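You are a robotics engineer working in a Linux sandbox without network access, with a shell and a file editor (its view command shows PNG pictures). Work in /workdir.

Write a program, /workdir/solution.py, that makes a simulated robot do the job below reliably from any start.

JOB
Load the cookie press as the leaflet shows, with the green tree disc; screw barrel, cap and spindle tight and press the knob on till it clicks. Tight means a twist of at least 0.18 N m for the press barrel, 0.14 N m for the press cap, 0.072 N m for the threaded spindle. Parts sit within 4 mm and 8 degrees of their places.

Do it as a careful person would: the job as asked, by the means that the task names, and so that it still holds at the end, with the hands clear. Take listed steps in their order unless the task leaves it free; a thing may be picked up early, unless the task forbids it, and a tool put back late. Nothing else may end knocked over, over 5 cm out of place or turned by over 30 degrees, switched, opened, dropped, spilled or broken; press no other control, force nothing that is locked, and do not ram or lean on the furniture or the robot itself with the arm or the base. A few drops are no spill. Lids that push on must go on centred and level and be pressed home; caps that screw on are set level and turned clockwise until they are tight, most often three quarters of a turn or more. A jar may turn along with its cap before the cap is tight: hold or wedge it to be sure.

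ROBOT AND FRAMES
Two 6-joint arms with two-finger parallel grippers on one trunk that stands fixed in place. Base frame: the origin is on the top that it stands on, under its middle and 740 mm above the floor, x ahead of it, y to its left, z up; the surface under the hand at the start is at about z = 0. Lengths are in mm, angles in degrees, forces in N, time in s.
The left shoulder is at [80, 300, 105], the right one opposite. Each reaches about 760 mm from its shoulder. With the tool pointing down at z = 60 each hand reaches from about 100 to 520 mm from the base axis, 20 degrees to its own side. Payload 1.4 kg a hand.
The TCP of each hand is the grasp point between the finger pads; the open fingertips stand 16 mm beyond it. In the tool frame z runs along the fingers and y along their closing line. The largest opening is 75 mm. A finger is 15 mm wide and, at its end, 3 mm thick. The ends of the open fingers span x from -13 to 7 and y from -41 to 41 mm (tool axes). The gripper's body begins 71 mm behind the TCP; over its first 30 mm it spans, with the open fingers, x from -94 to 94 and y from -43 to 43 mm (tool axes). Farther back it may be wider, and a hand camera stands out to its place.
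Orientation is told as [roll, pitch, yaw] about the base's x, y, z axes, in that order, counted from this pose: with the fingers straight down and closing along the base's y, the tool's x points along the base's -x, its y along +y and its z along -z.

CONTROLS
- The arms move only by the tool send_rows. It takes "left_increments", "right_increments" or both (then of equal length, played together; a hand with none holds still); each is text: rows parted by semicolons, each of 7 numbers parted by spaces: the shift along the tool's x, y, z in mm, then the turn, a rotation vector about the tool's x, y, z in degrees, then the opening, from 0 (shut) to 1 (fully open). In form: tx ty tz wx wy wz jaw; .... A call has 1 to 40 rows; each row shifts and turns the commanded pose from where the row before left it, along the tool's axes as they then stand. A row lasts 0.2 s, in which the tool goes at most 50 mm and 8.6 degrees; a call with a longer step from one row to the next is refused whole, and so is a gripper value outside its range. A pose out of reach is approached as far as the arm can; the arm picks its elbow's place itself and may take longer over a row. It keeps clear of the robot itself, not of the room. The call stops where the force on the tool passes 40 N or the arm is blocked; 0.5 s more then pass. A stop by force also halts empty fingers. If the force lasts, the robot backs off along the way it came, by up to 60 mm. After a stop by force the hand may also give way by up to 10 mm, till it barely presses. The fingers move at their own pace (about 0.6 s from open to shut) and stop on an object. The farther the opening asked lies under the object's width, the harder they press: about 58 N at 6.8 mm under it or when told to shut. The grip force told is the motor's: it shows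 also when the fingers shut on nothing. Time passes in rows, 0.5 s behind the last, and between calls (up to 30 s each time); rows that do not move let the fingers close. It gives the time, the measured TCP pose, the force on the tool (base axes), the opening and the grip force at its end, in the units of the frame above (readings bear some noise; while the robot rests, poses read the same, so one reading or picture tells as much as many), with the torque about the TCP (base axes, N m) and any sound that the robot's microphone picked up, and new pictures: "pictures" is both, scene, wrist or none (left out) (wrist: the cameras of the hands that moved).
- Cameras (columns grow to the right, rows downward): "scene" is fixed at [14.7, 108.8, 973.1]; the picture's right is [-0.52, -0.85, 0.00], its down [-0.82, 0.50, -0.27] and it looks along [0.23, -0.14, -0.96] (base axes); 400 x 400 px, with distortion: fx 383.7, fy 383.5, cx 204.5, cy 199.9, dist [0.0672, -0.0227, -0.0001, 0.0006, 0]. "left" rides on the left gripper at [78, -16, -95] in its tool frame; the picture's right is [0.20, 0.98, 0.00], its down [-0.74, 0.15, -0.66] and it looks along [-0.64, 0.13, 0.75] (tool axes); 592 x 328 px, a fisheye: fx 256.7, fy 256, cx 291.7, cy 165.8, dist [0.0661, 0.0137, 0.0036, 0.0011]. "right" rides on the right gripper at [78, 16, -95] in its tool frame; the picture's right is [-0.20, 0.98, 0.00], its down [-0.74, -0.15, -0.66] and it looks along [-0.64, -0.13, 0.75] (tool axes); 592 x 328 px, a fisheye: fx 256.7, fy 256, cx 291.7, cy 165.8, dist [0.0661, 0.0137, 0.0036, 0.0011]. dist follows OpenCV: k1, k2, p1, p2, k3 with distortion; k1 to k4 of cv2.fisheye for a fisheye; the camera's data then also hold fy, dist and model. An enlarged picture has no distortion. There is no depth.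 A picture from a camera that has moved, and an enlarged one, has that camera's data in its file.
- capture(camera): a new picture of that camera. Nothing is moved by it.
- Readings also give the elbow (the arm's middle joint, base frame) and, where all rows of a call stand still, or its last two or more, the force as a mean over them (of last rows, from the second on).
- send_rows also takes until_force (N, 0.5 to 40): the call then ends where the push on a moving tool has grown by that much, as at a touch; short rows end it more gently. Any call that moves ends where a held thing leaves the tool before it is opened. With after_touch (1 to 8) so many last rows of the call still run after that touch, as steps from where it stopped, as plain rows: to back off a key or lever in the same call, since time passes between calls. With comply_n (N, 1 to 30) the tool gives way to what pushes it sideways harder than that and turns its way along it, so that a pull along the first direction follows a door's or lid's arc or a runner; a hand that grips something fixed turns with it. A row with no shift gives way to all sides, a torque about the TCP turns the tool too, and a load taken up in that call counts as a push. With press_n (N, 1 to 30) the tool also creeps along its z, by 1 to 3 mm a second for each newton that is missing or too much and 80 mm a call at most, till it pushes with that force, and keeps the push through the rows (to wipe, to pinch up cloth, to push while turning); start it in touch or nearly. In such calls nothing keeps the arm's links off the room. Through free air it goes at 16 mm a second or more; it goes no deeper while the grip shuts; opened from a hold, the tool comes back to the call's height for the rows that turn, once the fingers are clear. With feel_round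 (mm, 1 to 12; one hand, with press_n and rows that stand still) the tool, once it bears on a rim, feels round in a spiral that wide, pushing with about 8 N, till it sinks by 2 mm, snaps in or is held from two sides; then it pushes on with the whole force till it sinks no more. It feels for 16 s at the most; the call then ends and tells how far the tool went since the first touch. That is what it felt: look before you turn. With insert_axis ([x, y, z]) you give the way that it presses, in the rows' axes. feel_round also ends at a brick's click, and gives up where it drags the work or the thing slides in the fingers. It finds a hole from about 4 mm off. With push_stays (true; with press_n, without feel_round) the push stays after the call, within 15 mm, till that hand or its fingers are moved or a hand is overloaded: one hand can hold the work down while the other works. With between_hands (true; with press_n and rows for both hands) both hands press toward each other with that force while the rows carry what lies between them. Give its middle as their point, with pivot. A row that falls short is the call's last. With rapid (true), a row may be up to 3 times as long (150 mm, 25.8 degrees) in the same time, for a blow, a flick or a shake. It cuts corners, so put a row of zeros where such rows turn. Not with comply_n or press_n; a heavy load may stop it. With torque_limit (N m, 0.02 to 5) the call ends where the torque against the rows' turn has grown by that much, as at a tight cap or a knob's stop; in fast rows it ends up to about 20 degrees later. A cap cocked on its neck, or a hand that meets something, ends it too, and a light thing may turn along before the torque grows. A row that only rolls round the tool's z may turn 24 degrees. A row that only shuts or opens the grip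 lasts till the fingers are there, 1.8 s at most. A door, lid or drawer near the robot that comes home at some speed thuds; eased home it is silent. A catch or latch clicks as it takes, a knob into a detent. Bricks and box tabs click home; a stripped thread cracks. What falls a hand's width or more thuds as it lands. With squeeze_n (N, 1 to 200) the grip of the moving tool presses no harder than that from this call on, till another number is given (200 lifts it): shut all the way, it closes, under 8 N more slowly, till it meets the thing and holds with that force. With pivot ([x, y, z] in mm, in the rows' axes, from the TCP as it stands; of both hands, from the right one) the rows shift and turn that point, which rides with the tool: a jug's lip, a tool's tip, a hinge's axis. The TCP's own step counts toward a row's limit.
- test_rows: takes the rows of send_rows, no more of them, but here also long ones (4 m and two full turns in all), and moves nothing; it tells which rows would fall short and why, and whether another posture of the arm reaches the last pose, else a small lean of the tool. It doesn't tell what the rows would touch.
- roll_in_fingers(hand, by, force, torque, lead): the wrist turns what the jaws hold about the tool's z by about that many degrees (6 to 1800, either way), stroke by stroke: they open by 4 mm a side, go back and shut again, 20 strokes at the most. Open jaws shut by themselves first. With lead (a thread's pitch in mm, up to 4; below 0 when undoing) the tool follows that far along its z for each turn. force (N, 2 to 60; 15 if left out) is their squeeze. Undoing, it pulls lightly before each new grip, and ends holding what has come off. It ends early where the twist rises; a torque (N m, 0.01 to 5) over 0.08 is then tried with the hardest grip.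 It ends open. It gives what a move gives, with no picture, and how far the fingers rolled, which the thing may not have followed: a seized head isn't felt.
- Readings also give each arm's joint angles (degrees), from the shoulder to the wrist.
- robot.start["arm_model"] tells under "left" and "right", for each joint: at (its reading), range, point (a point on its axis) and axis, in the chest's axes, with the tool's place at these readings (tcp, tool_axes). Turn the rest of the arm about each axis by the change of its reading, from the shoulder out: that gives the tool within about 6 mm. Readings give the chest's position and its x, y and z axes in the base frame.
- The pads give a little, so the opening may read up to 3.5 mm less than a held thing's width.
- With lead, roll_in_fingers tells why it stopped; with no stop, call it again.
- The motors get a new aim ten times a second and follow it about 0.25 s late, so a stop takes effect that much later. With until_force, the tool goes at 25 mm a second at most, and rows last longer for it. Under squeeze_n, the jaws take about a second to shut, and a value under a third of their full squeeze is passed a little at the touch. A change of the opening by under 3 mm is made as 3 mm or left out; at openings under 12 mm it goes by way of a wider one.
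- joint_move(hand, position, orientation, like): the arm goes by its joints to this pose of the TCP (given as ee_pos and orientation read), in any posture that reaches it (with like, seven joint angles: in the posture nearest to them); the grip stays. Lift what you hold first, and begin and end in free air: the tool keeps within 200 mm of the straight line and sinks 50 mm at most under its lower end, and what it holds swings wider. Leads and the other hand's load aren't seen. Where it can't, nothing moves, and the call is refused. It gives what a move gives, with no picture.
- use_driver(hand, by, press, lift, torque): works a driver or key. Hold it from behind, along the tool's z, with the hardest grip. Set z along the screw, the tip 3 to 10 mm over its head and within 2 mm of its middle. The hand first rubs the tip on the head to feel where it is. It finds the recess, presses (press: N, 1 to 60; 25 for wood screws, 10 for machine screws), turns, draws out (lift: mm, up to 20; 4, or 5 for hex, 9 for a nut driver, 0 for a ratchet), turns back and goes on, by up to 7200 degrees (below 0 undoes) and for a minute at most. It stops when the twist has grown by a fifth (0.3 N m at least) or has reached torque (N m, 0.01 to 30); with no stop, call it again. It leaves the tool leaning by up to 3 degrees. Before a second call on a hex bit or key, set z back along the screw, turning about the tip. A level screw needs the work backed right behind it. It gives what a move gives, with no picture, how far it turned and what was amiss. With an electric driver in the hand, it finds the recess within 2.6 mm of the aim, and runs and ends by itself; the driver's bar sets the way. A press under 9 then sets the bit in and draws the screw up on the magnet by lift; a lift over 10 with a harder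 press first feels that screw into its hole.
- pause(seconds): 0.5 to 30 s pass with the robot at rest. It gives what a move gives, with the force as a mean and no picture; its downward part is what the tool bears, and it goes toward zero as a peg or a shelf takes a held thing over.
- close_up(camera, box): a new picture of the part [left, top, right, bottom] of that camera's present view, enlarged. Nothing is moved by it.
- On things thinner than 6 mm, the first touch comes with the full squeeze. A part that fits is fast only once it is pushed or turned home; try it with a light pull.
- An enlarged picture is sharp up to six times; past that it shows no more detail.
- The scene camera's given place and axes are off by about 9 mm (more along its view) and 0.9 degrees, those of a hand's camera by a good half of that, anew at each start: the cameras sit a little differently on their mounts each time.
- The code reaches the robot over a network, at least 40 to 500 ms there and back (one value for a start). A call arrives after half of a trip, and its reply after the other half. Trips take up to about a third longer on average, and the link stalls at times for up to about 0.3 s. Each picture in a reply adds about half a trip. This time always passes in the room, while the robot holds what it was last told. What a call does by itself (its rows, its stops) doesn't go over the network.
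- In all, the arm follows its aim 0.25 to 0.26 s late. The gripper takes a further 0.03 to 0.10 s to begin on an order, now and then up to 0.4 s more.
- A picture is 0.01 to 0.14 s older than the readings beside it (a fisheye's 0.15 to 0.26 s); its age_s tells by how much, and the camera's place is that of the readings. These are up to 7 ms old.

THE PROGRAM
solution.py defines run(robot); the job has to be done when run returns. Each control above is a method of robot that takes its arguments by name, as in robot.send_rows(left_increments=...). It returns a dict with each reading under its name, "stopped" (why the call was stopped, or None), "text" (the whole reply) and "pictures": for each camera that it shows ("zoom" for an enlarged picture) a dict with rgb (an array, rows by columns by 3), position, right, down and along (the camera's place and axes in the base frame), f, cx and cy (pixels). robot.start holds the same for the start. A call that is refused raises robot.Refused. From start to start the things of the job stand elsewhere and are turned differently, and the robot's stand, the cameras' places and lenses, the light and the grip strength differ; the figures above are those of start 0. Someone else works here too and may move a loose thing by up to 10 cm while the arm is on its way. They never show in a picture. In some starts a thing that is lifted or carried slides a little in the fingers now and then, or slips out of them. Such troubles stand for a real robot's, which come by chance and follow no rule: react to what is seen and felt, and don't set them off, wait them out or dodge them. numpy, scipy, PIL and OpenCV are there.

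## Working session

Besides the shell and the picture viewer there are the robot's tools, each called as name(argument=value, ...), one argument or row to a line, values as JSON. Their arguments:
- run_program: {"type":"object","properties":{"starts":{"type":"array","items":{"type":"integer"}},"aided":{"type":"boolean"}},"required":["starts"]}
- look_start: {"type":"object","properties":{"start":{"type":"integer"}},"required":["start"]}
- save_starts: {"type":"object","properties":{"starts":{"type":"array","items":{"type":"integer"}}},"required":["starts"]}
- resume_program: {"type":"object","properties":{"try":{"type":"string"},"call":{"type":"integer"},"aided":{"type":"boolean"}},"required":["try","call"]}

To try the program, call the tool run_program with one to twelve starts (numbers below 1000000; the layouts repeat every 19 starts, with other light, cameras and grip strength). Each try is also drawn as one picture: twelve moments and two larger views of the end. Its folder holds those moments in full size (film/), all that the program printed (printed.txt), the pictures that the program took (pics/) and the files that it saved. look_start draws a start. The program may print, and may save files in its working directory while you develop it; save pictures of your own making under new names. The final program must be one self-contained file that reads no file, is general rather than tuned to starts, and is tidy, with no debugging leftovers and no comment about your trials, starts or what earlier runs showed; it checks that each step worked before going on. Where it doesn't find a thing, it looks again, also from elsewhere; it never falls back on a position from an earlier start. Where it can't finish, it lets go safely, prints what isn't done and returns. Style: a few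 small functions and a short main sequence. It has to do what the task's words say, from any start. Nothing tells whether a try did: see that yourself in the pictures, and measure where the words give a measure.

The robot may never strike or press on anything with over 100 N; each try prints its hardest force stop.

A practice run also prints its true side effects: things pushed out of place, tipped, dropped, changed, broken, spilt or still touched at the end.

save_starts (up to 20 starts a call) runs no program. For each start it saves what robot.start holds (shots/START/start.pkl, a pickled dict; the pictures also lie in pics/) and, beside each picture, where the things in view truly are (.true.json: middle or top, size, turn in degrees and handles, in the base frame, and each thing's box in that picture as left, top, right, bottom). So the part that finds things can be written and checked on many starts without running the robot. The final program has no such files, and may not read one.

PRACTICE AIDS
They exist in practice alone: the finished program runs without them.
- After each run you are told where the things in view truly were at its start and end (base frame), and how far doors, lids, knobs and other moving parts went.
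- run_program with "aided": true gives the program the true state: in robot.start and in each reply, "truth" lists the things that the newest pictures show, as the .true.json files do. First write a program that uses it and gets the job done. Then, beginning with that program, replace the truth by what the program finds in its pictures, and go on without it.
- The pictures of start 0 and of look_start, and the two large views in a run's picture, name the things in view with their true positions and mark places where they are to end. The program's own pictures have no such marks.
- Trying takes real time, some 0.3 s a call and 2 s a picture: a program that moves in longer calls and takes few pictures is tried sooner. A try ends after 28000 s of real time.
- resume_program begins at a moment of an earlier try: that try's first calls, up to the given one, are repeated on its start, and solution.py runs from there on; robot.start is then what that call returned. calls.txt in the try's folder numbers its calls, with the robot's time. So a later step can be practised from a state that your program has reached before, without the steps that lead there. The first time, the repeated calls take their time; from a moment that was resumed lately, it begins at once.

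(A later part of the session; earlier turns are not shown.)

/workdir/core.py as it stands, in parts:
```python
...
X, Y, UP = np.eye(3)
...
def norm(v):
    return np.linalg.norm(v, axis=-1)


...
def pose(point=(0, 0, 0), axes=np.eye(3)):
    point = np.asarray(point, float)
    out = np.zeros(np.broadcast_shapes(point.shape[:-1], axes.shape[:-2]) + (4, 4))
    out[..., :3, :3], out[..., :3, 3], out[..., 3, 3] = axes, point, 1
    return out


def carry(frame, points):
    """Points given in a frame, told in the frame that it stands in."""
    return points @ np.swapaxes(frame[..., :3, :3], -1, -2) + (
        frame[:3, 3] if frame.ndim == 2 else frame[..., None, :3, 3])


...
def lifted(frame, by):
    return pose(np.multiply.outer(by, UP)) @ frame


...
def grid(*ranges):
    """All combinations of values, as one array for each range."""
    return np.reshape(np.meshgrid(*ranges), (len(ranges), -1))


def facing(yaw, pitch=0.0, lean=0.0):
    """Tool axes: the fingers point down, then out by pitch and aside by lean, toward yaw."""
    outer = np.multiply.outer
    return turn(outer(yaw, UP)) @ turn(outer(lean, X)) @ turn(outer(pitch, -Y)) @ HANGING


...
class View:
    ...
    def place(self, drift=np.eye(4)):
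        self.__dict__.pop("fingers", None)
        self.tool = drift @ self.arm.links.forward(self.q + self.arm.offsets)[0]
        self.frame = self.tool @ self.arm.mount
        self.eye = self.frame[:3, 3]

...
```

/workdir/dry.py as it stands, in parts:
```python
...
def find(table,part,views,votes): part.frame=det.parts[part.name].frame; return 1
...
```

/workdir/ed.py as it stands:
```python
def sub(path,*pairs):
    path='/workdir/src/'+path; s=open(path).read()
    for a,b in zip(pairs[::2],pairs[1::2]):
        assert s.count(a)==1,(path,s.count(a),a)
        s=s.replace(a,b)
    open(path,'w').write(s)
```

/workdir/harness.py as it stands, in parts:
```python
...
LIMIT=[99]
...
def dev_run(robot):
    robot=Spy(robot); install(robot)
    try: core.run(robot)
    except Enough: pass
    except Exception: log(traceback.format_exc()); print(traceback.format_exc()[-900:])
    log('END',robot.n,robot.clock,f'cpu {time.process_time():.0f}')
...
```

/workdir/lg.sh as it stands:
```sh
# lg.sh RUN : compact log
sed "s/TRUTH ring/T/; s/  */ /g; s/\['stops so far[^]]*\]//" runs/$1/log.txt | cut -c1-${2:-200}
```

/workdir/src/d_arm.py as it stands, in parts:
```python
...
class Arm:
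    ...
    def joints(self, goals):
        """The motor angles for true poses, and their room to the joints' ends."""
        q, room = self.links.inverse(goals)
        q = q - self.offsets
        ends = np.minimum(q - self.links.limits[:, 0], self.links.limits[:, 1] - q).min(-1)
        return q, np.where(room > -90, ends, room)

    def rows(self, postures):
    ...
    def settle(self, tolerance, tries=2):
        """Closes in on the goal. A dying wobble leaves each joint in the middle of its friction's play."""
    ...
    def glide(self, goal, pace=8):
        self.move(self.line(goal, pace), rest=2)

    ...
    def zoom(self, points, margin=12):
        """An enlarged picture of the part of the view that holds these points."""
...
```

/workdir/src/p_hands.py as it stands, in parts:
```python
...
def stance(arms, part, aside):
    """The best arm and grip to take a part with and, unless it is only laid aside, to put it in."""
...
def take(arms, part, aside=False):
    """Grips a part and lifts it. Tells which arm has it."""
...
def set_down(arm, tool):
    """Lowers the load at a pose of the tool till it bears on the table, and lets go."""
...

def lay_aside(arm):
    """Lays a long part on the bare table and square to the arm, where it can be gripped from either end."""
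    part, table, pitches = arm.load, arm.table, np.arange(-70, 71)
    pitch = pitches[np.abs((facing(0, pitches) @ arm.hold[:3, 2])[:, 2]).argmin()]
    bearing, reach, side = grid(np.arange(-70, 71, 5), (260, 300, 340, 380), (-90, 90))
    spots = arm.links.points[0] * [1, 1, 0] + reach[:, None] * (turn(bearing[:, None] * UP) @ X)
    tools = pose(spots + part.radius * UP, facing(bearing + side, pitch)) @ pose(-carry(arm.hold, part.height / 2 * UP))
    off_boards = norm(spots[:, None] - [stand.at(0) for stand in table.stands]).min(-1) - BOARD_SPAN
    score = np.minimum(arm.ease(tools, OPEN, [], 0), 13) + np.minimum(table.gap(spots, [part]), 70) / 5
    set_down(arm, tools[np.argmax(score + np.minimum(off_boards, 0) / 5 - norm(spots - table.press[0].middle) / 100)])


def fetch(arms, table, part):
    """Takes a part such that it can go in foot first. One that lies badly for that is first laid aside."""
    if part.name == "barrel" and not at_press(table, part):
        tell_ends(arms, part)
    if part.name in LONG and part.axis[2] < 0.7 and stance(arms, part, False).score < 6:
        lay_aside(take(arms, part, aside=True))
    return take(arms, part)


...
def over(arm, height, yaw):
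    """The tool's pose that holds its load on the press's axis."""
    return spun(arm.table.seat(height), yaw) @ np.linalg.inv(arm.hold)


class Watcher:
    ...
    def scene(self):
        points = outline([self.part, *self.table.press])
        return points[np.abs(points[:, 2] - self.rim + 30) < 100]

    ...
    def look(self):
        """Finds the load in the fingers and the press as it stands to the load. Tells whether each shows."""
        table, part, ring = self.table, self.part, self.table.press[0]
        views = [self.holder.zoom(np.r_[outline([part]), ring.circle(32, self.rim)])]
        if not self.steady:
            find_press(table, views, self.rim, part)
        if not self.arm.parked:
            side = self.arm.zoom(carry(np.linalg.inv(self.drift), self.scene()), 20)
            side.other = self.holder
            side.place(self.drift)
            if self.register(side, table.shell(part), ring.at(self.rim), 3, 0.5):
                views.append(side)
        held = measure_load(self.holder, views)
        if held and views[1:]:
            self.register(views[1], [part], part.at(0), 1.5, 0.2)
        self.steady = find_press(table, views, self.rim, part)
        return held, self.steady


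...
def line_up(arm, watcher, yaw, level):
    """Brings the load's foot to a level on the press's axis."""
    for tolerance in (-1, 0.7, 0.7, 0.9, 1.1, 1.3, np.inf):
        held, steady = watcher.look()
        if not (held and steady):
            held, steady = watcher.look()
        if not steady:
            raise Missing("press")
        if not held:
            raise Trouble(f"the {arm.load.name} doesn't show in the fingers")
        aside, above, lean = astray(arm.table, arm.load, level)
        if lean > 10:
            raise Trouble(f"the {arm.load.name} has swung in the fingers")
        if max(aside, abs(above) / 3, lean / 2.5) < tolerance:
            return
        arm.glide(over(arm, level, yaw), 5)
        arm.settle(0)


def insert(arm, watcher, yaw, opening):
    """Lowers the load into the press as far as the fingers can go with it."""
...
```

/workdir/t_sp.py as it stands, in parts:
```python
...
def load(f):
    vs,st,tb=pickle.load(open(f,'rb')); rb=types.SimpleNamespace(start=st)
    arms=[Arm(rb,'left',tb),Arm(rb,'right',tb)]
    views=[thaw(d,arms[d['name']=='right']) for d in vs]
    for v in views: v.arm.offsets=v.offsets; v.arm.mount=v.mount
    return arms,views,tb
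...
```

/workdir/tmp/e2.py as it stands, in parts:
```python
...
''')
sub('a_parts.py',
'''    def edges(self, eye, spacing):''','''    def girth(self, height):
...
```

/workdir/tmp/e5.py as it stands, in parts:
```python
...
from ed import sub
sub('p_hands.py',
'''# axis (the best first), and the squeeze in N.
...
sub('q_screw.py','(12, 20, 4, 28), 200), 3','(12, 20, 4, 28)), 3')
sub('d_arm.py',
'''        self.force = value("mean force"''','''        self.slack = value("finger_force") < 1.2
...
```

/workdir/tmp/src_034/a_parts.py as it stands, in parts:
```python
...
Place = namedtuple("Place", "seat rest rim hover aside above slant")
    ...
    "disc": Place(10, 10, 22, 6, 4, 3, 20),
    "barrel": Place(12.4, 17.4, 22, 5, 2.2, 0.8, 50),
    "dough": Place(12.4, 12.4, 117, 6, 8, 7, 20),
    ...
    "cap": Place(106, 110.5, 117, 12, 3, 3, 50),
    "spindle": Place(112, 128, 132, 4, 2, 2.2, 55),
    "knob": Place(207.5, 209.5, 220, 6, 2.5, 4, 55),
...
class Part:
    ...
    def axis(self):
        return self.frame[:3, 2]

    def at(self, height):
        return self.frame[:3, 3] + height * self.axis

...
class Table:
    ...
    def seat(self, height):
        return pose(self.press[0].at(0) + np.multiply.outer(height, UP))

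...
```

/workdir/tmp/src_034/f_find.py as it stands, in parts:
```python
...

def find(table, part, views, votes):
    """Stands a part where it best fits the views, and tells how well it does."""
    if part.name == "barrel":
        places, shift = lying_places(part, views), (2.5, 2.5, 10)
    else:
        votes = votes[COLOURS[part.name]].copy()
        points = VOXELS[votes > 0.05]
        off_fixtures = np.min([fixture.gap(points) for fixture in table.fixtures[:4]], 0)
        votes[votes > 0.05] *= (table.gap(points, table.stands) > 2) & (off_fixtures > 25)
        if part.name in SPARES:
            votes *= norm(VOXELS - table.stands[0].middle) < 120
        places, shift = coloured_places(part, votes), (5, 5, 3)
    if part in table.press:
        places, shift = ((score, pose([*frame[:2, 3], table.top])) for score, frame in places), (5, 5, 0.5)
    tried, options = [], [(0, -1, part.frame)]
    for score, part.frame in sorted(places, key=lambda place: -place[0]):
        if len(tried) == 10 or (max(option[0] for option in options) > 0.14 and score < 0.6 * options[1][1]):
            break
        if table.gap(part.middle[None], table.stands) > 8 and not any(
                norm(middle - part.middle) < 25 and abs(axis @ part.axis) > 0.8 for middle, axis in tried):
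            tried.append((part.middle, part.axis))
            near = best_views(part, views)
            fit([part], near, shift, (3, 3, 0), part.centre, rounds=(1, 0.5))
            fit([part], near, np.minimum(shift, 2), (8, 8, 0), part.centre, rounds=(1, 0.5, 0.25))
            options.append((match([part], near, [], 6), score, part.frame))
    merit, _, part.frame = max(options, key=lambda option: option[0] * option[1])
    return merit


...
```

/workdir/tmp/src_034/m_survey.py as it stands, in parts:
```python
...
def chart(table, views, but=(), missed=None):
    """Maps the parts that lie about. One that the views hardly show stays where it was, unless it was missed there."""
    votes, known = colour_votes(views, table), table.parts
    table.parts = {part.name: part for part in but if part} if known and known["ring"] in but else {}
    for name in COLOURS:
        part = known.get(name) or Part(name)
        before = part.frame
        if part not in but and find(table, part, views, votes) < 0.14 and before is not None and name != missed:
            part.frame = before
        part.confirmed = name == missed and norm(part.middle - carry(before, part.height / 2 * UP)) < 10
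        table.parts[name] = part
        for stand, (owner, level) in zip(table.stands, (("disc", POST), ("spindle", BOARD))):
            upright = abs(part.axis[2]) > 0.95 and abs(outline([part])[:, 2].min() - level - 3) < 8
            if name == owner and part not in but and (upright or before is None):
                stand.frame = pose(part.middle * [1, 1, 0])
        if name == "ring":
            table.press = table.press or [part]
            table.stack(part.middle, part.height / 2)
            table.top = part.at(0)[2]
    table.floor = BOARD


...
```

```bash
cd /workdir; cp -r src tmp/src_pre044; cat ed.py; cat > e1.py <<'E'
from ed import sub
sub('d_arm.py','''        ends = np.minimum(q - self.links.limits[:, 0], self.links.limits[:, 1] - q).min(-1)
        return q, np.where(room > -90, ends, room)''','''        ends = np.minimum(q - self.links.limits[:, 0], self.links.limits[:, 1] - q).min(-1)
        doubt = 4 * np.abs(np.tan(np.radians(q[..., 4] - 90)))      # a wrist turned far aside reads less truly
        return q, np.where(room > -90, ends - np.minimum(doubt, 20), room)''')
sub('p_hands.py','''def lay_aside(arm):
    """Lays a long part on the bare table and square to the arm, where it can be gripped from either end."""
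    part, table, pitches = arm.load, arm.table, np.arange(-70, 71)
    pitch = pitches[np.abs((facing(0, pitches) @ arm.hold[:3, 2])[:, 2]).argmin()]
    bearing, reach, side = grid(np.arange(-70, 71, 5), (260, 300, 340, 380), (-90, 90))
''','''def lay_aside(arms, arm):
    """Lays a long part on the bare table, turned such that it can be gripped well."""
    part, table, pitches = arm.load, arm.table, np.arange(-70, 71)
    pitch = pitches[np.abs((facing(0, pitches) @ arm.hold[:3, 2])[:, 2]).argmin()]
    bearing, reach, side = grid(np.arange(-70, 71, 5), (260, 300, 340, 380), np.arange(-90, 91, 30))
''','''    set_down(arm, tools[np.argmax(score + np.minimum(off_boards, 0) / 5 - norm(spots - table.press[0].middle) / 100)])
''','''    score += np.minimum(off_boards, 0) / 5 - norm(spots - table.press[0].middle) / 100

    def worth(k):
        part.frame = tools[k] @ arm.hold
        return score[k] + min(stance(arms, part, False).score, 12)
    arm.load = None
    best = max((np.argmax(score - 99 * (side != way)) for way in np.unique(side)), key=worth)
    arm.load = part
    set_down(arm, tools[best])
''','lay_aside(take(arms, part, aside=True))','lay_aside(arms, take(arms, part, aside=True))',
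'''            side = self.arm.zoom(carry(np.linalg.inv(self.drift), self.scene()), 20)
''','''            self.drift = pose(ring.at(self.rim) - carry(np.linalg.inv(self.drift), ring.at(self.rim)))
            side = self.arm.zoom(carry(np.linalg.inv(self.drift), self.scene()), 20)
''','ring.at(self.rim), 3, 0.5)','ring.at(self.rim), 3, self.rim / 300)','part.at(0), 1.5, 0.2)','part.at(0), 1.5, 0.05)',
'''    """Brings the load's foot to a level on the press's axis."""
    for tolerance''','''    """Brings the load's foot to a level on the press's axis. It comes from above, so that it goes on straight."""
    bias = np.zeros(3)
    for tolerance''','''        arm.glide(over(arm, level, yaw), 5)
        arm.settle(0)
''','''        arm.glide(pose(bias) @ over(arm, level + 4, yaw), 5)
        arm.settle(0)
        arm.glide(lifted(arm.aim, -4), 2)
        bias += 0.6 * np.clip(arm.table.seat(level)[:3, 3] - arm.load.at(0), -3, 3)
''')
sub('a_parts.py','"barrel": Place(12.4, 17.4, 22, 5, 2.2, 0.8, 50)','"barrel": Place(12.4, 17.4, 22, 5, 4, 3, 50)','Place(112, 128, 132, 4, 2, 2.2, 55)','Place(112, 128, 132, 4, 2.4, 2.2, 55)')
E
python e1.py; grep -n "lay_aside" harness.py
```

```text
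def sub(path,*pairs):
    path='/workdir/src/'+path; s=open(path).read()
    for a,b in zip(pairs[::2],pairs[1::2]):
        assert s.count(a)==1,(path,s.count(a),a)
        s=s.replace(a,b)
    open(path,'w').write(s)
52:    wrap('lay_aside',lambda a:a.load.name)
```

```bash
cd /workdir; cat > e2.py <<'E'
from ed import sub
sub('f_find.py','''def find(table, part, views, votes):
    """Stands a part where it best fits the views, and tells how well it does."""
    if part.name''','''def find(table, part, views, votes, expected):
    """Stands a part where it best fits the views, and tells how well it does. An expected place counts double."""
    if part.name''','''    tried, options = [], [(0, -1, part.frame)]
    for score, part.frame in sorted(places, key=lambda place: -place[0]):
''','''    places = [(score * (1 + sum(norm(carry(frame, part.height / 2 * UP) - spot) < 15 for spot in expected)), frame)
              for score, frame in places]
    tried, options = [], [(0, -1, part.frame)]
    for score, part.frame in sorted(places, key=lambda place: -place[0]):
''')
sub('m_survey.py','''        before = part.frame
        if part not in but and find(table, part, views, votes) < 0.14 and before is not None and name != missed:
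            part.frame = before
''','''        before, expected = part.frame, [part.middle] if name in known and name != missed else []
        if part not in but and find(table, part, views, votes, expected) < 0.14 and expected:
            part.frame = before
''')
E
python e2.py; sed -i "s/wrap('lay_aside',lambda a:a.load.name)/wrap('lay_aside',lambda aa,a:a.load.name)/" harness.py; sh build.sh; cat dry.py | head -50; time OMP_NUM_THREADS=1 python dry.py 14 1 2>&1 | tail -12
```

```text
"""python dry.py N.. : blind dry run of core.run on detected tables"""
from off import *
import importlib, harness, dev
src=open('/workdir/fake.py').read(); exec(src[src.index('class Fake'):src.index('import off\n_resume')])
class Blind(Fake):
    width=40
    def send_rows(s,**kw):
        r=Fake.send_rows(s,**kw)
        for h in('left','right'):
            if h+'_increments' in kw:
                o=float(kw[h+'_increments'].split()[-1])*75; s.r[h+'_grip_width']=o if o>0 else s.width
        s.r['text']='snap'; s.r['left_finger_force']=s.r['right_finger_force']=5; return dict(s.r)
    def capture(s,camera):
        p=s.close_up(camera,[0,0,10,10])['pictures']['zoom']; return dict(pictures={camera:dict(s.start['pictures'][camera],**{k:p[k] for k in('position','right','down','along')})})
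n=int(sys.argv[1]); d=f'/workdir/tmp/fake{sys.argv[2]}_start{n}'; os.makedirs(d,exist_ok=True); os.chdir(d)
f=Blind(n); cal,_=calibrated(n); det=pickle.load(open(f'/workdir/tmp/table{n}.pkl','rb'))[0]
if n==18: ref=Table(); ref_table(n,ref); det.parts['piston']=ref.parts['piston']
def calibrate(arms,views):
    for a,c in zip(arms,cal): a.offsets,a.mount=c.offsets,c.mount; a.note(a.reading)
    log('views',len(views))
def find(table,part,views,votes): part.frame=det.parts[part.name].frame; return 1
core.calibrate=calibrate; core.find_leaflet=lambda v:det.leaflet; core.find=find; core.colour_votes=lambda *a:None; core.sight=lambda *a:True; core.rim_edge=lambda p,v,r,h:float((r==21)==bool(int(sys.argv[2]))); core.colour_shows=lambda *a:True
now=[None]; asm=core.assemble
def assemble(arms,tb,p): now[:]=[p,tb]; f.width=p.girth(GRIPS[p.name].height)-1; asm(arms,tb,p)
core.assemble=assemble; core.last_twists=lambda p:np.zeros(2); core.is_tight=lambda p:len(p.twists)>2 and now[0].at(0)[2]-now[1].press[0].at(0)[2]-PLACES[now[0].name].seat<0.3
t=time.time(); robot=Spy(f); harness.install(robot,False); core.run(robot); dev.F.flush()
L=open('log.txt').read().split('\n')
print(n,robot.n,'calls',round(f.r['clock']),'s cpu',round(time.time()-t),*[l for l in L if l.startswith('views')],*[l.split()[2][0]+l.split()[4]+'/'+l.split()[6]+'A'*(l.split()[-1]=='True') for l in L if l.startswith('<< stance')],'|',*[l.split()[2][0]+l.split()[4]+':'+l.split()[6] for l in L if l.startswith('<< best_turner')],'|',*[l.split()[2][0]+'/'.join(l.split()[4::2]) for l in L if l.startswith('<< watcher')])
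Stopped: find() takes 4 positional arguments but 5 were given. Not done: disc, barrel, dough, piston, cap, spindle, knob.
14 36 calls 66 s cpu 1 views 16 | |
real	0m1.660s
user	0m1.448s
sys	0m0.136s
```

```bash
cd /workdir; sed -i 's/def find(table,part,views,votes): /def find(table,part,views,votes,e): /' dry.py; (for n in 14 0; do OMP_NUM_THREADS=1 python dry.py $n 1 2>&1 | tail -4; done) & (for n in 12 5; do OMP_NUM_THREADS=1 python dry.py $n 0 2>&1 | tail -4; done); wait
```

```text
The cap is tight: it took 0.00 N m.
The spindle is tight: it took 0.00 N m.
The press is loaded, tight and has its knob on.
12 639 calls 1085 s cpu 46 views 16 l16.0/12 r15.5/63 r15.5/63 l15.5/28 r16.0/12 r16.0/12 r16.0/30 r14.3/35 | r12:150 r12:150 r30:84 | r l254/55/22/6 r295/64/21/12 l272/67/26/1 l275/67/26/1 l249/66/21/42 l276/68/19/13
The cap is tight: it took 0.00 N m.
The spindle is tight: it took 0.00 N m.
The press is loaded, tight and has its knob on.
14 605 calls 1041 s cpu 46 views 16 l16.0/12 r12.2/-55 r12.2/-55 l16.0/20 l16.0/12 r16.0/12 r16.0/30 r15.0/28 | r12:150 r12:132 r36:96 | r264/69/26/25 l253/59/26/31 r295/64/26/6 r322/66/25/6 l280/75/20/18 l253/74/26/42 l282/76/25/12
The cap is tight: it took 0.00 N m.
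The spindle is tight: it took 0.00 N m.
The press is loaded, tight and has its knob on.
5 642 calls 1087 s cpu 54 views 16 l15.9/12 r3.9/-65 l14.0/-85A l15.5/63 l15.5/63 l14.5/-55 l14.5/-55 r14.6/63 l14.5/-55 l15.5/63 l14.5/-55 l15.5/28 r16.0/12 r16.0/12 r16.0/30 r15.2/28 | l12:150 r12:150 r30:84 | r264/78/21/34 r247/58/26/29 r290/65/26/13 l278/76/26/20 l280/76/26/20 l251/77/26/50 l285/78/21/20
The cap is tight: it took 0.00 N m.
The spindle is tight: it took 0.00 N m.
The press is loaded, tight and has its knob on.
0 659 calls 1146 s cpu 58 views 16 l16.0/12 l2.6/70 l4.9/80A r14.5/-55 r14.5/-55 n0/- n0/- l3.0/70 l12.3/70 l15.5/63 l14.0/-65 l15.5/28 r16.0/12 r16.0/12 r16.0/30 r8.1/-45 | r12:150 r12:150 l36:78 | r r253/51/25/26 r290/64/18/17 l322/66/22/7 l325/66/22/7 l299/65/26/42 l236/82/21/54
```

```bash
cd /workdir; cat > solution.py <<'E'
import sys; sys.path.insert(0,'/workdir')
from harness import *
LIMIT[0]=5
def run(robot): dev_run(robot)
E
cp solution.py wrap_dev.py
```

```text
(no output)
```

run_program(
  starts=[66,68,69,70,71,75,76,79],
  aided=true,
)

```text
start 66: the program ran to its end; ended at 1586 s after 553 calls; force stops 0; side effects: none; picture: runs/044_start66/film.png
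truly, at the start (base frame, mm): press nose ring middle [195.0, 18.0, 11.0], turned -109.0 degrees; tree disc middle [179.0, 210.0, 23.0], turned -88.0 degrees; chilled dough log middle [296.0, 227.0, 47.0], turned 63.0 degrees; piston middle [290.0, -140.0, 19.0], turned -76.0 degrees; press barrel middle [267.0, 150.0, 32.0], turned 123.0 degrees; press cap middle [327.0, -52.0, 18.0], turned -114.0 degrees; threaded spindle middle [290.0, -200.0, 62.0], turned -90.0 degrees; press knob middle [157.0, -159.0, 18.0], turned 84.0 degrees; disc board middle [234.0, 212.0, 11.0], turned -88.0 degrees; star disc middle [177.0, 272.0, 23.0], turned -88.0 degrees; cross disc middle [181.0, 148.0, 23.0], turned -88.0 degrees; parts board middle [240.0, -150.0, 18.0], turned -90.0 degrees; leaflet middle [489.0, 26.0, 133.0], turned -86.0 degrees
truly, at the end (base frame, mm): press nose ring middle [162.0, -28.0, 11.0], turned 147.0 degrees; press barrel middle [162.0, -28.0, 65.0], turned 118.0 degrees; press cap middle [162.0, -28.0, 119.0], turned 68.0 degrees; threaded spindle middle [133.0, -94.0, 13.0], turned 63.0 degrees; press knob middle [156.0, -174.0, 18.0], turned 88.0 degrees; parts board middle [238.0, -159.0, 18.0], turned -86.0 degrees; cross disc middle [181.0, 148.0, 23.0], turned -88.0 degrees; disc board middle [234.0, 212.0, 11.0], turned -88.0 degrees; leaflet middle [489.0, 26.0, 133.0], turned -86.0 degrees
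The barrel is tight: it took 0.26 N m.
The cap is tight: it took 0.20 N m.
spindle: the spindle is not where it should be
spindle: the spindle is not where it should be
spindle: the spindle is not where it should be
spindle: the spindle is not where it should be
spindle: the spindle is not where it should be

start 68: the program ran to its end; ended at 1874 s after 698 calls; force stops 0; side effects: none; picture: runs/044_start68/film.png
truly, at the start (base frame, mm): press nose ring middle [231.0, 2.0, 11.0], turned -69.0 degrees; tree disc middle [235.0, 160.0, 23.0], turned -90.0 degrees; chilled dough log middle [346.0, 193.0, 47.0], turned 10.0 degrees; piston middle [268.0, -185.0, 19.0], turned 37.0 degrees; press barrel middle [398.0, 26.0, 24.0], turned -23.0 degrees; press cap middle [362.0, -121.0, 21.0], turned -22.0 degrees; threaded spindle middle [340.0, -250.0, 62.0], turned -90.0 degrees; press knob middle [240.0, -250.0, 18.0], turned -90.0 degrees; parts board middle [290.0, -200.0, 18.0], turned -90.0 degrees; star disc middle [235.0, 222.0, 23.0], turned -90.0 degrees; disc board middle [290.0, 160.0, 11.0], turned -90.0 degrees; leaflet middle [545.0, -93.0, 133.0], turned -85.0 degrees; cross disc middle [235.0, 98.0, 23.0], turned -90.0 degrees
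truly, at the end (base frame, mm): press nose ring middle [213.0, -15.0, 11.0], turned 167.0 degrees; piston middle [213.0, -15.0, 103.0], turned 24.0 degrees; press barrel middle [213.0, -15.0, 65.0], turned -65.0 degrees; press cap middle [213.0, -15.0, 119.0], turned 149.0 degrees; threaded spindle middle [213.0, -15.0, 166.0], turned -81.0 degrees; press knob middle [213.0, -15.0, 218.0], turned -120.0 degrees; star disc middle [235.0, 222.0, 23.0], turned -90.0 degrees; parts board middle [290.0, -200.0, 18.0], turned -90.0 degrees; disc board middle [290.0, 160.0, 11.0], turned -90.0 degrees; cross disc middle [235.0, 98.0, 23.0], turned -90.0 degrees
The barrel is tight: it took 0.23 N m.
piston: the piston is not where it should be
The cap is tight: it took 0.30 N m.
The spindle is tight: it took 0.18 N m.
The press is loaded, tight and has its knob on.

start 69: the program ran to its end; ended at 1482 s after 617 calls; force stops 0; side effects: none; picture: runs/044_start69/film.png
truly, at the start (base frame, mm): press nose ring middle [220.0, -37.0, 11.0], turned -99.0 degrees; tree disc middle [192.0, 183.0, 23.0], turned -95.0 degrees; chilled dough log middle [338.0, 182.0, 47.0], turned 96.0 degrees; piston middle [194.0, -131.0, 19.0], turned -23.0 degrees; press barrel middle [272.0, 100.0, 32.0], turned 79.0 degrees; press cap middle [341.0, -96.0, 17.0], turned -101.0 degrees; threaded spindle middle [290.0, -250.0, 62.0], turned -90.0 degrees; press knob middle [228.0, -238.0, 18.0], turned -87.0 degrees; parts board middle [240.0, -200.0, 18.0], turned -90.0 degrees; disc board middle [247.0, 178.0, 11.0], turned -95.0 degrees; star disc middle [197.0, 245.0, 23.0], turned -95.0 degrees; cross disc middle [186.0, 121.0, 23.0], turned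 -95.0 degrees; leaflet middle [488.0, -16.0, 133.0], turned -90.0 degrees; chip cookie middle [807.0, -150.0, 119.0], turned -83.0 degrees
truly, at the end (base frame, mm): press nose ring middle [228.0, -59.0, 11.0], turned 165.0 degrees; tree disc middle [227.0, -59.0, 11.0], turned 86.0 degrees; chilled dough log middle [228.0, -59.0, 52.0], turned -61.0 degrees; piston middle [228.0, -59.0, 103.0], turned -27.0 degrees; press barrel middle [228.0, -59.0, 65.0], turned -108.0 degrees; press cap middle [228.0, -59.0, 119.0], turned -23.0 degrees; threaded spindle middle [228.0, -59.0, 166.0], turned -76.0 degrees; press knob middle [228.0, -59.0, 218.0], turned -116.0 degrees; star disc middle [198.0, 245.0, 23.0], turned -95.0 degrees; parts board middle [240.0, -200.0, 18.0], turned -90.0 degrees; disc board middle [247.0, 178.0, 11.0], turned -95.0 degrees; cross disc middle [186.0, 121.0, 23.0], turned -95.0 degrees
The barrel is tight: it took 0.28 N m.
The cap is tight: it took 0.26 N m.
The spindle is tight: it took 0.11 N m.
The press is loaded, tight and has its knob on.

start 70: the program ran to its end; ended at 1817 s after 691 calls; force stops 0; side effects: none; picture: runs/044_start70/film.png
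truly, at the start (base frame, mm): press nose ring middle [264.0, -28.0, 11.0], turned -115.0 degrees; tree disc middle [215.0, 135.0, 23.0], turned -79.0 degrees; chilled dough log middle [305.0, 197.0, 47.0], turned -79.0 degrees; piston middle [394.0, -219.0, 17.0], turned 165.0 degrees; press barrel middle [342.0, 114.0, 32.0], turned 93.0 degrees; press cap middle [354.0, -104.0, 21.0], turned -103.0 degrees; threaded spindle middle [340.0, -250.0, 62.0], turned -90.0 degrees; press knob middle [187.0, -227.0, 16.0], turned -104.0 degrees; parts board middle [290.0, -200.0, 18.0], turned -90.0 degrees; disc board middle [269.0, 145.0, 11.0], turned -79.0 degrees; star disc middle [204.0, 195.0, 23.0], turned -79.0 degrees; cross disc middle [226.0, 74.0, 23.0], turned -79.0 degrees; leaflet middle [540.0, -7.0, 133.0], turned -86.0 degrees
truly, at the end (base frame, mm): press nose ring middle [245.0, -46.0, 11.0], turned 81.0 degrees; tree disc middle [246.0, -46.0, 11.0], turned 85.0 degrees; chilled dough log middle [245.0, -46.0, 52.0], turned 129.0 degrees; piston middle [245.0, -46.0, 103.0], turned 127.0 degrees; press barrel middle [245.0, -46.0, 65.0], turned -135.0 degrees; press cap middle [245.0, -46.0, 119.0], turned 35.0 degrees; threaded spindle middle [245.0, -46.0, 166.0], turned -112.0 degrees; press knob middle [245.0, -46.0, 218.0], turned -19.0 degrees; star disc middle [204.0, 195.0, 23.0], turned -79.0 degrees; parts board middle [290.0, -200.0, 18.0], turned -90.0 degrees; disc board middle [269.0, 145.0, 11.0], turned -79.0 degrees
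The barrel is tight: it took 0.28 N m.
The cap is tight: it took 0.28 N m.
The spindle is tight: it took 0.17 N m.
The press is loaded, tight and has its knob on.

start 71: the program ran to its end; ended at 2327 s after 810 calls; force stops 0; side effects: none; picture: runs/044_start71/film.png
truly, at the start (base frame, mm): press nose ring middle [214.0, 57.0, 11.0], turned -101.0 degrees; tree disc middle [185.0, 210.0, 23.0], turned -90.0 degrees; chilled dough log middle [319.0, 171.0, 47.0], turned -111.0 degrees; piston middle [168.0, -160.0, 19.0], turned -23.0 degrees; press barrel middle [249.0, 183.0, 32.0], turned -86.0 degrees; press cap middle [302.0, -74.0, 21.0], turned 6.0 degrees; threaded spindle middle [290.0, -200.0, 62.0], turned -90.0 degrees; press knob middle [333.0, -252.0, 17.0], turned 11.0 degrees; leaflet middle [489.0, 98.0, 133.0], turned -95.0 degrees; disc board middle [240.0, 210.0, 11.0], turned -90.0 degrees; star disc middle [185.0, 272.0, 23.0], turned -90.0 degrees; parts board middle [240.0, -150.0, 18.0], turned -90.0 degrees; cross disc middle [185.0, 148.0, 23.0], turned -90.0 degrees
truly, at the end (base frame, mm): press nose ring middle [218.0, 52.0, 11.0], turned 143.0 degrees; piston middle [218.0, 52.0, 103.0], turned -86.0 degrees; press barrel middle [218.0, 52.0, 65.0], turned -96.0 degrees; press cap middle [218.0, 52.0, 119.0], turned 51.0 degrees; threaded spindle middle [218.0, 52.0, 166.0], turned -34.0 degrees; press knob middle [218.0, 52.0, 218.0], turned 122.0 degrees; star disc middle [185.0, 272.0, 23.0], turned -90.0 degrees; disc board middle [240.0, 210.0, 11.0], turned -90.0 degrees; parts board middle [240.0, -150.0, 18.0], turned -90.0 degrees; cross disc middle [102.0, 139.0, 1.0], turned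 -116.0 degrees
barrel: the barrel is not where it should be
The barrel is tight: it took 0.24 N m.
cap: the cap is not where it should be
The cap is tight: it took 0.26 N m.
The spindle is tight: it took 0.12 N m.
The press is loaded, tight and has its knob on.

start 75: the program ran to its end; ended at 1147 s after 335 calls; force stops 0; side effects: none; picture: runs/044_start75/film.png
truly, at the start (base frame, mm): press nose ring middle [200.0, -79.0, 11.0], turned -67.0 degrees; tree disc middle [184.0, 101.0, 23.0], turned -87.0 degrees; chilled dough log middle [315.0, 141.0, 47.0], turned -4.0 degrees; press barrel middle [305.0, -1.0, 30.0], turned -160.0 degrees; press cap middle [300.0, -187.0, 21.0], turned -166.0 degrees; threaded spindle middle [290.0, -300.0, 62.0], turned -90.0 degrees; press knob middle [190.0, -300.0, 18.0], turned -90.0 degrees; parts board middle [240.0, -250.0, 18.0], turned -90.0 degrees; star disc middle [181.0, 163.0, 23.0], turned -87.0 degrees; disc board middle [239.0, 103.0, 11.0], turned -87.0 degrees; leaflet middle [489.0, -8.0, 133.0], turned -86.0 degrees; cross disc middle [187.0, 39.0, 23.0], turned -87.0 degrees; chip cookie middle [807.0, -200.0, 119.0], turned -83.0 degrees
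truly, at the end (base frame, mm): press nose ring middle [201.0, -90.0, 11.0], turned -100.0 degrees; tree disc middle [201.0, -89.0, 11.0], turned -157.0 degrees; chilled dough log middle [202.0, -89.0, 52.0], turned -83.0 degrees; piston middle [162.0, -238.0, 19.0], turned -19.0 degrees; press barrel middle [201.0, -90.0, 65.0], turned -111.0 degrees; press cap middle [300.0, -187.0, 21.0], turned -166.0 degrees; threaded spindle middle [290.0, -300.0, 62.0], turned -90.0 degrees; press knob middle [190.0, -300.0, 18.0], turned -90.0 degrees; cross disc middle [187.0, 39.0, 23.0], turned -87.0 degrees; disc board middle [239.0, 104.0, 11.0], turned -87.0 degrees; parts board middle [240.0, -250.0, 18.0], turned -90.0 degrees; star disc middle [181.0, 163.0, 23.0], turned -87.0 degrees; leaflet middle [489.0, -8.0, 133.0], turned -86.0 degrees
barrel: the barrel is not where it should be
barrel: the barrel is not where it should be
barrel: the barrel is not where it should be
The barrel is tight: it took 0.28 N m.
piston: there is no room to grip the piston as it lies
piston: there is no room to grip the piston as it lies

start 76: the program ran to its end; ended at 2380 s after 901 calls; force stops 0; side effects: none; picture: runs/044_start76/film.png
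truly, at the start (base frame, mm): press nose ring middle [188.0, -46.0, 11.0], turned -93.0 degrees; tree disc middle [187.0, 185.0, 23.0], turned -93.0 degrees; chilled dough log middle [274.0, 195.0, 47.0], turned -150.0 degrees; piston middle [202.0, -168.0, 19.0], turned 47.0 degrees; press barrel middle [382.0, 75.0, 24.0], turned 2.0 degrees; press cap middle [303.0, -167.0, 21.0], turned 50.0 degrees; threaded spindle middle [290.0, -250.0, 62.0], turned -90.0 degrees; press knob middle [141.0, -249.0, 18.0], turned -30.0 degrees; parts board middle [240.0, -200.0, 18.0], turned -90.0 degrees; disc board middle [242.0, 182.0, 11.0], turned -93.0 degrees; star disc middle [190.0, 247.0, 23.0], turned -93.0 degrees; cross disc middle [183.0, 123.0, 23.0], turned -93.0 degrees; leaflet middle [498.0, -2.0, 133.0], turned -91.0 degrees; chip cookie middle [807.0, -150.0, 119.0], turned -83.0 degrees
truly, at the end (base frame, mm): press nose ring middle [183.0, -47.0, 11.0], turned 165.0 degrees; press barrel middle [183.0, -47.0, 65.0], turned -15.0 degrees; press cap middle [183.0, -47.0, 119.0], turned 143.0 degrees; threaded spindle middle [183.0, -47.0, 166.0], turned -89.0 degrees; press knob middle [183.0, -47.0, 218.0], turned -100.0 degrees; star disc middle [190.0, 247.0, 23.0], turned -93.0 degrees; parts board middle [240.0, -200.0, 18.0], turned -90.0 degrees; disc board middle [242.0, 182.0, 11.0], turned -93.0 degrees; cross disc middle [184.0, 123.0, 23.0], turned -93.0 degrees
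disc: the disc is not where it should be
barrel: the barrel is not where it should be
barrel: the barrel is not where it should be
The barrel is tight: it took 0.24 N m.
piston: the piston is not where it should be
The cap is tight: it took 0.28 N m.
The spindle is tight: it took 0.21 N m.
The press is loaded, tight and has its knob on.

start 79: the program ran to its end; ended at 1928 s after 698 calls; force stops 0; side effects: none; picture: runs/044_start79/film.png
truly, at the start (base frame, mm): press nose ring middle [257.0, -38.0, 11.0], turned -100.0 degrees; tree disc middle [235.0, 160.0, 23.0], turned -90.0 degrees; chilled dough log middle [457.0, 194.0, 19.0], turned -97.0 degrees; piston middle [261.0, -146.0, 19.0], turned 110.0 degrees; press barrel middle [329.0, 90.0, 32.0], turned 157.0 degrees; press cap middle [352.0, -150.0, 21.0], turned 178.0 degrees; threaded spindle middle [340.0, -241.0, 62.0], turned -91.0 degrees; press knob middle [213.0, -238.0, 18.0], turned -111.0 degrees; parts board middle [290.0, -190.0, 18.0], turned -91.0 degrees; star disc middle [235.0, 222.0, 23.0], turned -90.0 degrees; disc board middle [290.0, 160.0, 11.0], turned -90.0 degrees; leaflet middle [544.0, -62.0, 133.0], turned -89.0 degrees; cross disc middle [235.0, 98.0, 23.0], turned -90.0 degrees
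truly, at the end (base frame, mm): press nose ring middle [251.0, -53.0, 11.0], turned 157.0 degrees; tree disc middle [251.0, -52.0, 11.0], turned 83.0 degrees; chilled dough log middle [252.0, -53.0, 52.0], turned -171.0 degrees; piston middle [251.0, -53.0, 103.0], turned 125.0 degrees; press barrel middle [251.0, -53.0, 65.0], turned -132.0 degrees; press cap middle [251.0, -53.0, 119.0], turned -35.0 degrees; threaded spindle middle [251.0, -53.0, 166.0], turned -111.0 degrees; press knob middle [251.0, -53.0, 218.0], turned -146.0 degrees; star disc middle [235.0, 222.0, 23.0], turned -90.0 degrees; parts board middle [290.0, -190.0, 18.0], turned -91.0 degrees; disc board middle [290.0, 160.0, 11.0], turned -90.0 degrees; cross disc middle [235.0, 98.0, 23.0], turned -90.0 degrees
The barrel is tight: it took 0.26 N m.
The cap is tight: it took 0.26 N m.
The spindle is tight: it took 0.20 N m.
The press is loaded, tight and has its knob on.
```

```bash
cd /workdir; sh lg.sh 044_start66 220 | grep -v "^ #" | sed -n '/SPINDLE/,$p' | head -70
```

```text
>> assemble 419 SPINDLE cpu 207
<< stance right score 16.0 pitch 30 aside False
 fit f421_153_spindle find_near [0.5, 0.5] at [ 293.6 -195.5 8.2] moved [ 3. -4.7 -0.2] tilt 1.2 by 0.6 | T [ 291. -206. 62.] t0 y-86
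 fit f428_154_spindle measure_load [0.48, 0.48] at [ 295. -195. 58.] moved [0.7 0.8 0.4] tilt 0.4 by 0.9 | T [ 291. -206. 111.] t1 y-86
<< take right w 20.8 | T [ 291. -206. 111.] t1 y-86
>> put_in 428 spindle right
<< astray [ 1.4 25.5 0.2] | T [ -2. -1. 212.] t2 y-50
<< vantages left score 13.8
<< watcher left dist 296 slant 66 ease 18 side 43
 fit f431_155_ring find_press [0.51, 0.51] at [158.5 -22.1 3.4] moved [-0.7 -1.6 -2.7] tilt 0.5 by 0.5 | T [161. -28. 11.] t0 y146
 fit f432_156_ring register [0.36, 0.36] at [159.9 -25.2 3.2] moved [ 0.3 -3. -0.2] tilt 0.5 by 0.5 | T [161. -28. 11.] t0 y146
 fit f432_157_spindle measure_load [0.36, 0.36] at [158.9 -24.4 162.2] moved [-0.2 -2.9 1.4] tilt 0.1 by 0.5 | T [ -2. 0. 212.] t2 y-50
 fit f432_158_spindle register [0.31, 0.32] at [158.6 -24.4 163.3] moved [-0.3 0. 1.1] tilt 0.1 by 0.0 | T [ -2. 0. 212.] t2 y-50
 fit f432_159_ring find_press [0.4, 0.4] at [159.4 -21.8 2.7] moved [-0.3 0.3 -3. ] tilt 0.1 by 0.1 | T [161. -28. 11.] t0 y146
<< look (True, True) est [ -0.6 -2.7 159.5] drift [-1. 2. -0.9] | T [ -2. 0. 212.] t2 y-50
<< astray [ 2.7 23.5 0.1] | T [ -2. 0. 212.] t2 y-50
 fit f438_160_ring register [0.36, 0.36] at [159.2 -22.9 2.4] moved [-0.3 -1.1 -0.3] tilt 0.5 by 0.5 | T [161. -28. 11.] t0 y146
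 fit f438_161_spindle measure_load [0.37, 0.37] at [158.4 -23.8 136.9] moved [-0.2 0.5 -0.9] tilt 1.8 by 1.6 | T [ -2. 1. 187.] t2 y-50
 fit f438_162_spindle register [0.32, 0.34] at [159.3 -24.7 137.1] moved [ 0.9 -0.9 0.3] tilt 1.8 by 0.0 | T [ -2. 1. 187.] t2 y-50
 fit f438_163_ring find_press [0.4, 0.4] at [158.6 -21.1 2.3] moved [-0.8 0.7 -3. ] tilt 0.5 by 0.5 | T [161. -28. 11.] t0 y146
<< look (True, True) est [ -1.3 -2.9 134.6] drift [-2.3 3.4 -0.9] | T [ -2. 1. 187.] t2 y-50
<< astray [ 3.1 -1.4 1.8] | T [ -2. 1. 187.] t2 y-50
 fit f444_164_ring register [0.37, 0.37] at [157.9 -21.9 2.1] moved [-1.7 -0.9 -0.2] tilt 0.6 by 0.6 | T [161. -28. 11.] t0 y146
 fit f444_165_spindle measure_load [0.36, 0.36] at [160. -19.2 138.9] moved [-0. 0.6 -0.1] tilt 0.1 by 0.1 | T [ -1. 3. 190.] t1 y-50
 fit f444_166_spindle register [0.31, 0.36] at [161.6 -20. 131.9] moved [ 1.5 -0.9 -7. ] tilt 0.3 by 0.2 | T [ -1. 3. 190.] t1 y-50
 fit f444_167_ring find_press [0.31, 0.33] at [159.5 -21.1 7.1] moved [-0. -0.3 2.2] tilt 1.2 by 1.2 | T [161. -28. 11.] t0 y146
<< look (True, True) est [ -1. 4.1 131.9] drift [-3.1 4.4 6.3] | T [ -1. 3. 190.] t1 y-50
<< astray [ 4.2 -4.1 0.1] | T [ -1. 3. 190.] t1 y-50
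 fit f450_168_ring register [0.36, 0.37] at [157.4 -21.2 8.9] moved [-3.4 2.1 1.9] tilt 0.6 by 0.6 | T [161. -28. 11.] t0 y146
 fit f450_169_spindle measure_load [0.33, 0.34] at [160.8 -25.4 141.5] moved [-0.2 -1.1 0.4] tilt 0.4 by 0.4 | T [ 0. -2. 192.] t1 y-50
 fit f450_170_spindle register [0.3, 0.29] at [160.7 -25.3 137.7] moved [-0.1 0. -3.7] tilt 0.4 by 0.0 | T [ 0. -2. 192.] t1 y-50
 fit f450_171_ring find_press [0.31, 0.33] at [162.1 -24. 9.4] moved [ 1.2 -0.8 4.1] tilt 0.5 by 0.5 | T [161. -28. 11.] t0 y146
<< look (True, True) est [ -2.1 -0.5 132.1] drift [-0.8 1.9 8.2] | T [ 0. -2. 192.] t1 y-50
<< astray [ 2.2 -3.9 0.4] | T [ 0. -2. 192.] t1 y-50
 fit f456_172_ring register [0.37, 0.37] at [159.7 -23.7 10.9] moved [-3.1 1.2 1.6] tilt 0.5 by 0.5 | T [161. -28. 11.] t0 y146
 fit f456_173_spindle measure_load [0.35, 0.35] at [163.6 -26.2 144.6] moved [ 0.1 0. -0.1] tilt 0.7 by 0.3 | T [ 3. -2. 195.] t1 y-49
 fit f456_174_spindle register [0.3, 0.31] at [163.8 -26.1 143.8] moved [ 0.1 0. -0.8] tilt 0.6 by 0.0 | T [ 3. -2. 195.] t1 y-49
 fit f456_175_ring find_press [0.31, 0.32] at [163.3 -25.4 9.2] moved [ 0.5 -0.6 3.6] tilt 0.3 by 0.3 | T [161. -28. 11.] t0 y146
<< look (True, True) est [ -0.2 -0.3 135.4] drift [1.2 0.3 7.5] | T [ 3. -2. 195.] t1 y-49
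<< astray [ 0.4 -0.6 0.7] | T [ 3. -2. 195.] t1 y-49
<< astray [ 0.4 135.4 0.7] | T [ 3. -2. 195.] t1 y-49
 fit f459_176_ring register [0.37, 0.37] at [161.6 -25.4 10.3] moved [-2.2 0.5 1.1] tilt 0.6 by 0.6 | T [161. -28. 11.] t0 y146
 fit f459_177_spindle measure_load [0.39, 0.37] at [163.1 -27.6 135.1] moved [ 0. -0.8 0.1] tilt 0.9 by 0.2 | T [ 2. -3. 186.] t1 y-49
 fit f459_178_spindle register [0.28, 0.31] at [163.3 -27.8 134.6] moved [ 0.2 -0.3 -0.4] tilt 0.8 by 0.0 | T [ 2. -3. 186.] t1 y-49
 fit f459_179_ring find_press [0.32, 0.33] at [163.9 -25.9 9.1] moved [ 0.1 -0.1 3.1] tilt 0.2 by 0.2 | T [161. -28. 11.] t0 y146
<< look (True, True) est [ -1.2 -1.5 125.9] drift [ 2.3 -0.6 6.8] | T [ 2. -3. 186.] t1 y-49
<< astray [ 1.9 -2.1 0.9] | T [ 2. -3. 186.] t1 y-49
<< stroke 54 deg [0.18 0.08 0.14] base 0.14 | T [161. -28. 11.] t0 y146 | T [ 4. -1. 186.] t1 y-103
<< vantages left score 12.7
 fit f471_180_ring find_press [0.37, 0.37] at [160.6 -25.3 3.5] moved [-3.7 0.9 -3. ] tilt 0.5 by 0.5 | T [162. -28. 11.] t0 y147
 fit f471_181_spindle find_near FAILED [0.1, 0.12] at [161.4 -24.5 131.5] moved [0. 0. 0.] tilt 0.0 by 0.0 | T [133. -94. 13.] t92 y63
 fit f471_182_spindle find_near FAILED [0.13, 0.13] at [161.4 -43. 134.8] moved [0. 0. 0.] tilt 20.0 by 0.0 | T [133. -94. 13.] t92 y63
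 fit f471_183_spindle find_near FAILED [0.12, 0.13] at [177.4 -33.7 134.8] moved [0. 0. 0.] tilt 20.0 by 0.0 | T [133. -94. 13.] t92 y63
 fit f471_184_spindle find_near FAILED [0.08, 0.09] at [177.4 -15.3 134.8] moved [0. 0. 0.] tilt 20.0 by 0.0 | T [133. -94. 13.] t92 y63
 fit f471_185_spindle find_near FAILED [0.1, 0.11] at [161.4 -6. 134.8] moved [0. 0. 0.] tilt 20.0 by 0.0 | T [133. -94. 13.] t92 y63
 fit f471_186_spindle find_near FAILED [0.11, 0.11] at [145.4 -15.3 134.8] moved [0. 0. 0.] tilt 20.0 by 0.0 | T [133. -94. 13.] t92 y63
 fit f471_187_spindle find_near FAILED [0.14, 0.09] at [145.4 -33.7 134.8] moved [0. 0. 0.] tilt 20.0 by 0.0 | T [133. -94. 13.] t92 y63
!! spindle: the spindle is not where it should be
>> withdraw 471 left
>> withdraw 472 right
<< vantages left score 17.7
 fit f474_188_ring find_press [0.37, 0.37] at [159.3 -25.7 3.5] moved [-2.1 -1.1 -2.6] tilt 0.5 by 0.5 | T [162. -28. 11.] t0 y147
 fit f474_189_spindle find_near FAILED [0.12, 0.08] at [159.9 -24.7 131.5] moved [0. 0. 0.] tilt 0.0 by 0.0 | T [133. -94. 13.] t92 y63
 fit f474_190_spindle find_near FAILED [0.14, 0.11] at [159.9 -43.2 134.7] moved [0. 0. 0.] tilt 20.0 by 0.0 | T [133. -94. 13.] t92 y63
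 fit f474_191_spindle find_near FAILED [0.11, 0.11] at [175.9 -33.9 134.7] moved [0. 0. 0.] tilt 20.0 by 0.0 | T [133. -94. 13.] t92 y63
 fit f474_192_spindle find_near FAILED [0.09, 0.14] at [175.9 -15.5 134.7] moved [0. 0. 0.] tilt 20.0 by 0.0 | T [133. -94. 13.] t92 y63
 fit f474_193_spindle find_near FAILED [0.1, 0.13] at [159.9 -6.2 134.7] moved [0. 0. 0.] tilt 20.0 by 0.0 | T [133. -94. 13.] t92 y63
 fit f474_194_spindle find_near FAILED [0.11, 0.1] at [143.9 -15.5 134.7] moved [0. 0. 0.] tilt 20.0 by 0.0 | T [133. -94. 13.] t92 y63
 fit f474_195_spindle find_near FAILED [0.13, 0.11] at [143.9 -33.9 134.7] moved [0. 0. 0.] tilt 20.0 by 0.0 | T [133. -94. 13.] t92 y63
!! spindle: the spindle is not where it should be
```

```bash
cd /workdir; for s in 66 68 69 70 71 75 76 79; do echo "== $s"; sh lg.sh 044_start$s 160 | grep "^\*\* MOVED\|^!!\|^>> assemble" | grep -v "tight" | cut -c1-110; done
```

```text
== 66
>> assemble 37 DISC cpu 52
>> assemble 73 BARREL cpu 70
** MOVED barrel 87 [305.0, 52.0, 68.0] [305.0, 52.0, 35.0] 90
>> assemble 237 DOUGH cpu 111
>> assemble 280 PISTON cpu 145
>> assemble 313 CAP cpu 169
** MOVED cap 319 [322.0, -54.0, 18.0] [322.0, -54.0, 67.0] 11
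>> assemble 419 SPINDLE cpu 207
!! spindle: the spindle is not where it should be
!! spindle: the spindle is not where it should be
!! spindle: the spindle is not where it should be
!! spindle: the spindle is not where it should be
!! spindle: the spindle is not where it should be
== 68
>> assemble 41 DISC cpu 67
** MOVED piston 52 [268.0, -185.0, 19.0] [299.0, -245.0, 19.0] 0
>> assemble 89 BARREL cpu 84
** MOVED barrel 100 [397.0, 26.0, 23.0] [398.0, 26.0, 69.0] 87
>> assemble 206 DOUGH cpu 125
>> assemble 250 PISTON cpu 154
!! piston: the piston is not where it should be
>> assemble 330 CAP cpu 210
>> assemble 430 SPINDLE cpu 251
>> assemble 658 KNOB cpu 315
** MOVED knob 669 [240.0, -250.0, 18.0] [239.0, -250.0, 68.0] 0
== 69
>> assemble 36 DISC cpu 56
>> assemble 60 BARREL cpu 64
>> assemble 159 DOUGH cpu 95
>> assemble 195 PISTON cpu 119
>> assemble 230 CAP cpu 150
** MOVED cap 237 [343.0, -96.0, 17.0] [343.0, -95.0, 67.0] 9
>> assemble 329 SPINDLE cpu 194
>> assemble 572 KNOB cpu 258
** MOVED knob 581 [228.0, -237.0, 19.0] [228.0, -237.0, 69.0] 0
== 70
>> assemble 36 DISC cpu 43
** MOVED disc 76 [264.0, -29.0, 31.0] [263.0, -28.0, 11.0] 0
>> assemble 79 BARREL cpu 60
>> assemble 203 DOUGH cpu 98
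>> assemble 251 PISTON cpu 132
** MOVED piston 262 [394.0, -218.0, 17.0] [392.0, -218.0, 65.0] 20
>> assemble 285 CAP cpu 162
** MOVED cap 293 [354.0, -105.0, 21.0] [353.0, -105.0, 69.0] 1
>> assemble 386 SPINDLE cpu 206
>> assemble 634 KNOB cpu 286
** MOVED knob 644 [188.0, -229.0, 17.0] [188.0, -229.0, 68.0] 18
== 71
>> assemble 36 DISC cpu 53
>> assemble 79 BARREL cpu 71
** MOVED cross disc 95 [185.0, 148.0, 23.0] [102.0, 139.0, 1.0] 0
!! barrel: the barrel is not where it should be
>> assemble 257 DOUGH cpu 142
>> assemble 298 PISTON cpu 171
>> assemble 336 CAP cpu 197
!! cap: the cap is not where it should be
>> assemble 518 SPINDLE cpu 283
>> assemble 756 KNOB cpu 359
** MOVED knob 768 [332.0, -252.0, 17.0] [331.0, -252.0, 68.0] 19
== 75
>> assemble 36 DISC cpu 52
>> assemble 67 BARREL cpu 64
!! barrel: the barrel is not where it should be
!! barrel: the barrel is not where it should be
!! barrel: the barrel is not where it should be
>> assemble 287 DOUGH cpu 184
>> assemble 334 PISTON cpu 212
!! piston: there is no room to grip the piston as it lies
!! piston: there is no room to grip the piston as it lies
== 76
>> assemble 39 DISC cpu 64
!! disc: the disc is not where it should be
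** MOVED disc 139 [186.0, -44.0, 45.0] [187.0, -45.0, 11.0] 0
>> assemble 144 BARREL cpu 131
!! barrel: the barrel is not where it should be
!! barrel: the barrel is not where it should be
** MOVED barrel 247 [273.0, -5.0, 66.0] [274.0, -5.0, 33.0] 86
>> assemble 375 DOUGH cpu 263
>> assemble 427 PISTON cpu 293
** MOVED piston 429 [202.0, -168.0, 19.0] [207.0, -251.0, 19.0] 0
!! piston: the piston is not where it should be
>> assemble 497 CAP cpu 345
>> assemble 585 SPINDLE cpu 379
>> assemble 850 KNOB cpu 452
** MOVED knob 858 [141.0, -249.0, 18.0] [140.0, -249.0, 67.0] 21
== 79
>> assemble 37 DISC cpu 56
** MOVED disc 65 [256.0, -38.0, 31.0] [256.0, -37.0, 11.0] 0
>> assemble 68 BARREL cpu 73
>> assemble 181 DOUGH cpu 109
** MOVED dough 190 [458.0, 193.0, 19.0] [438.0, 200.0, 65.0] 153
>> assemble 245 PISTON cpu 152
>> assemble 294 CAP cpu 189
>> assemble 399 SPINDLE cpu 233
>> assemble 631 KNOB cpu 289
```

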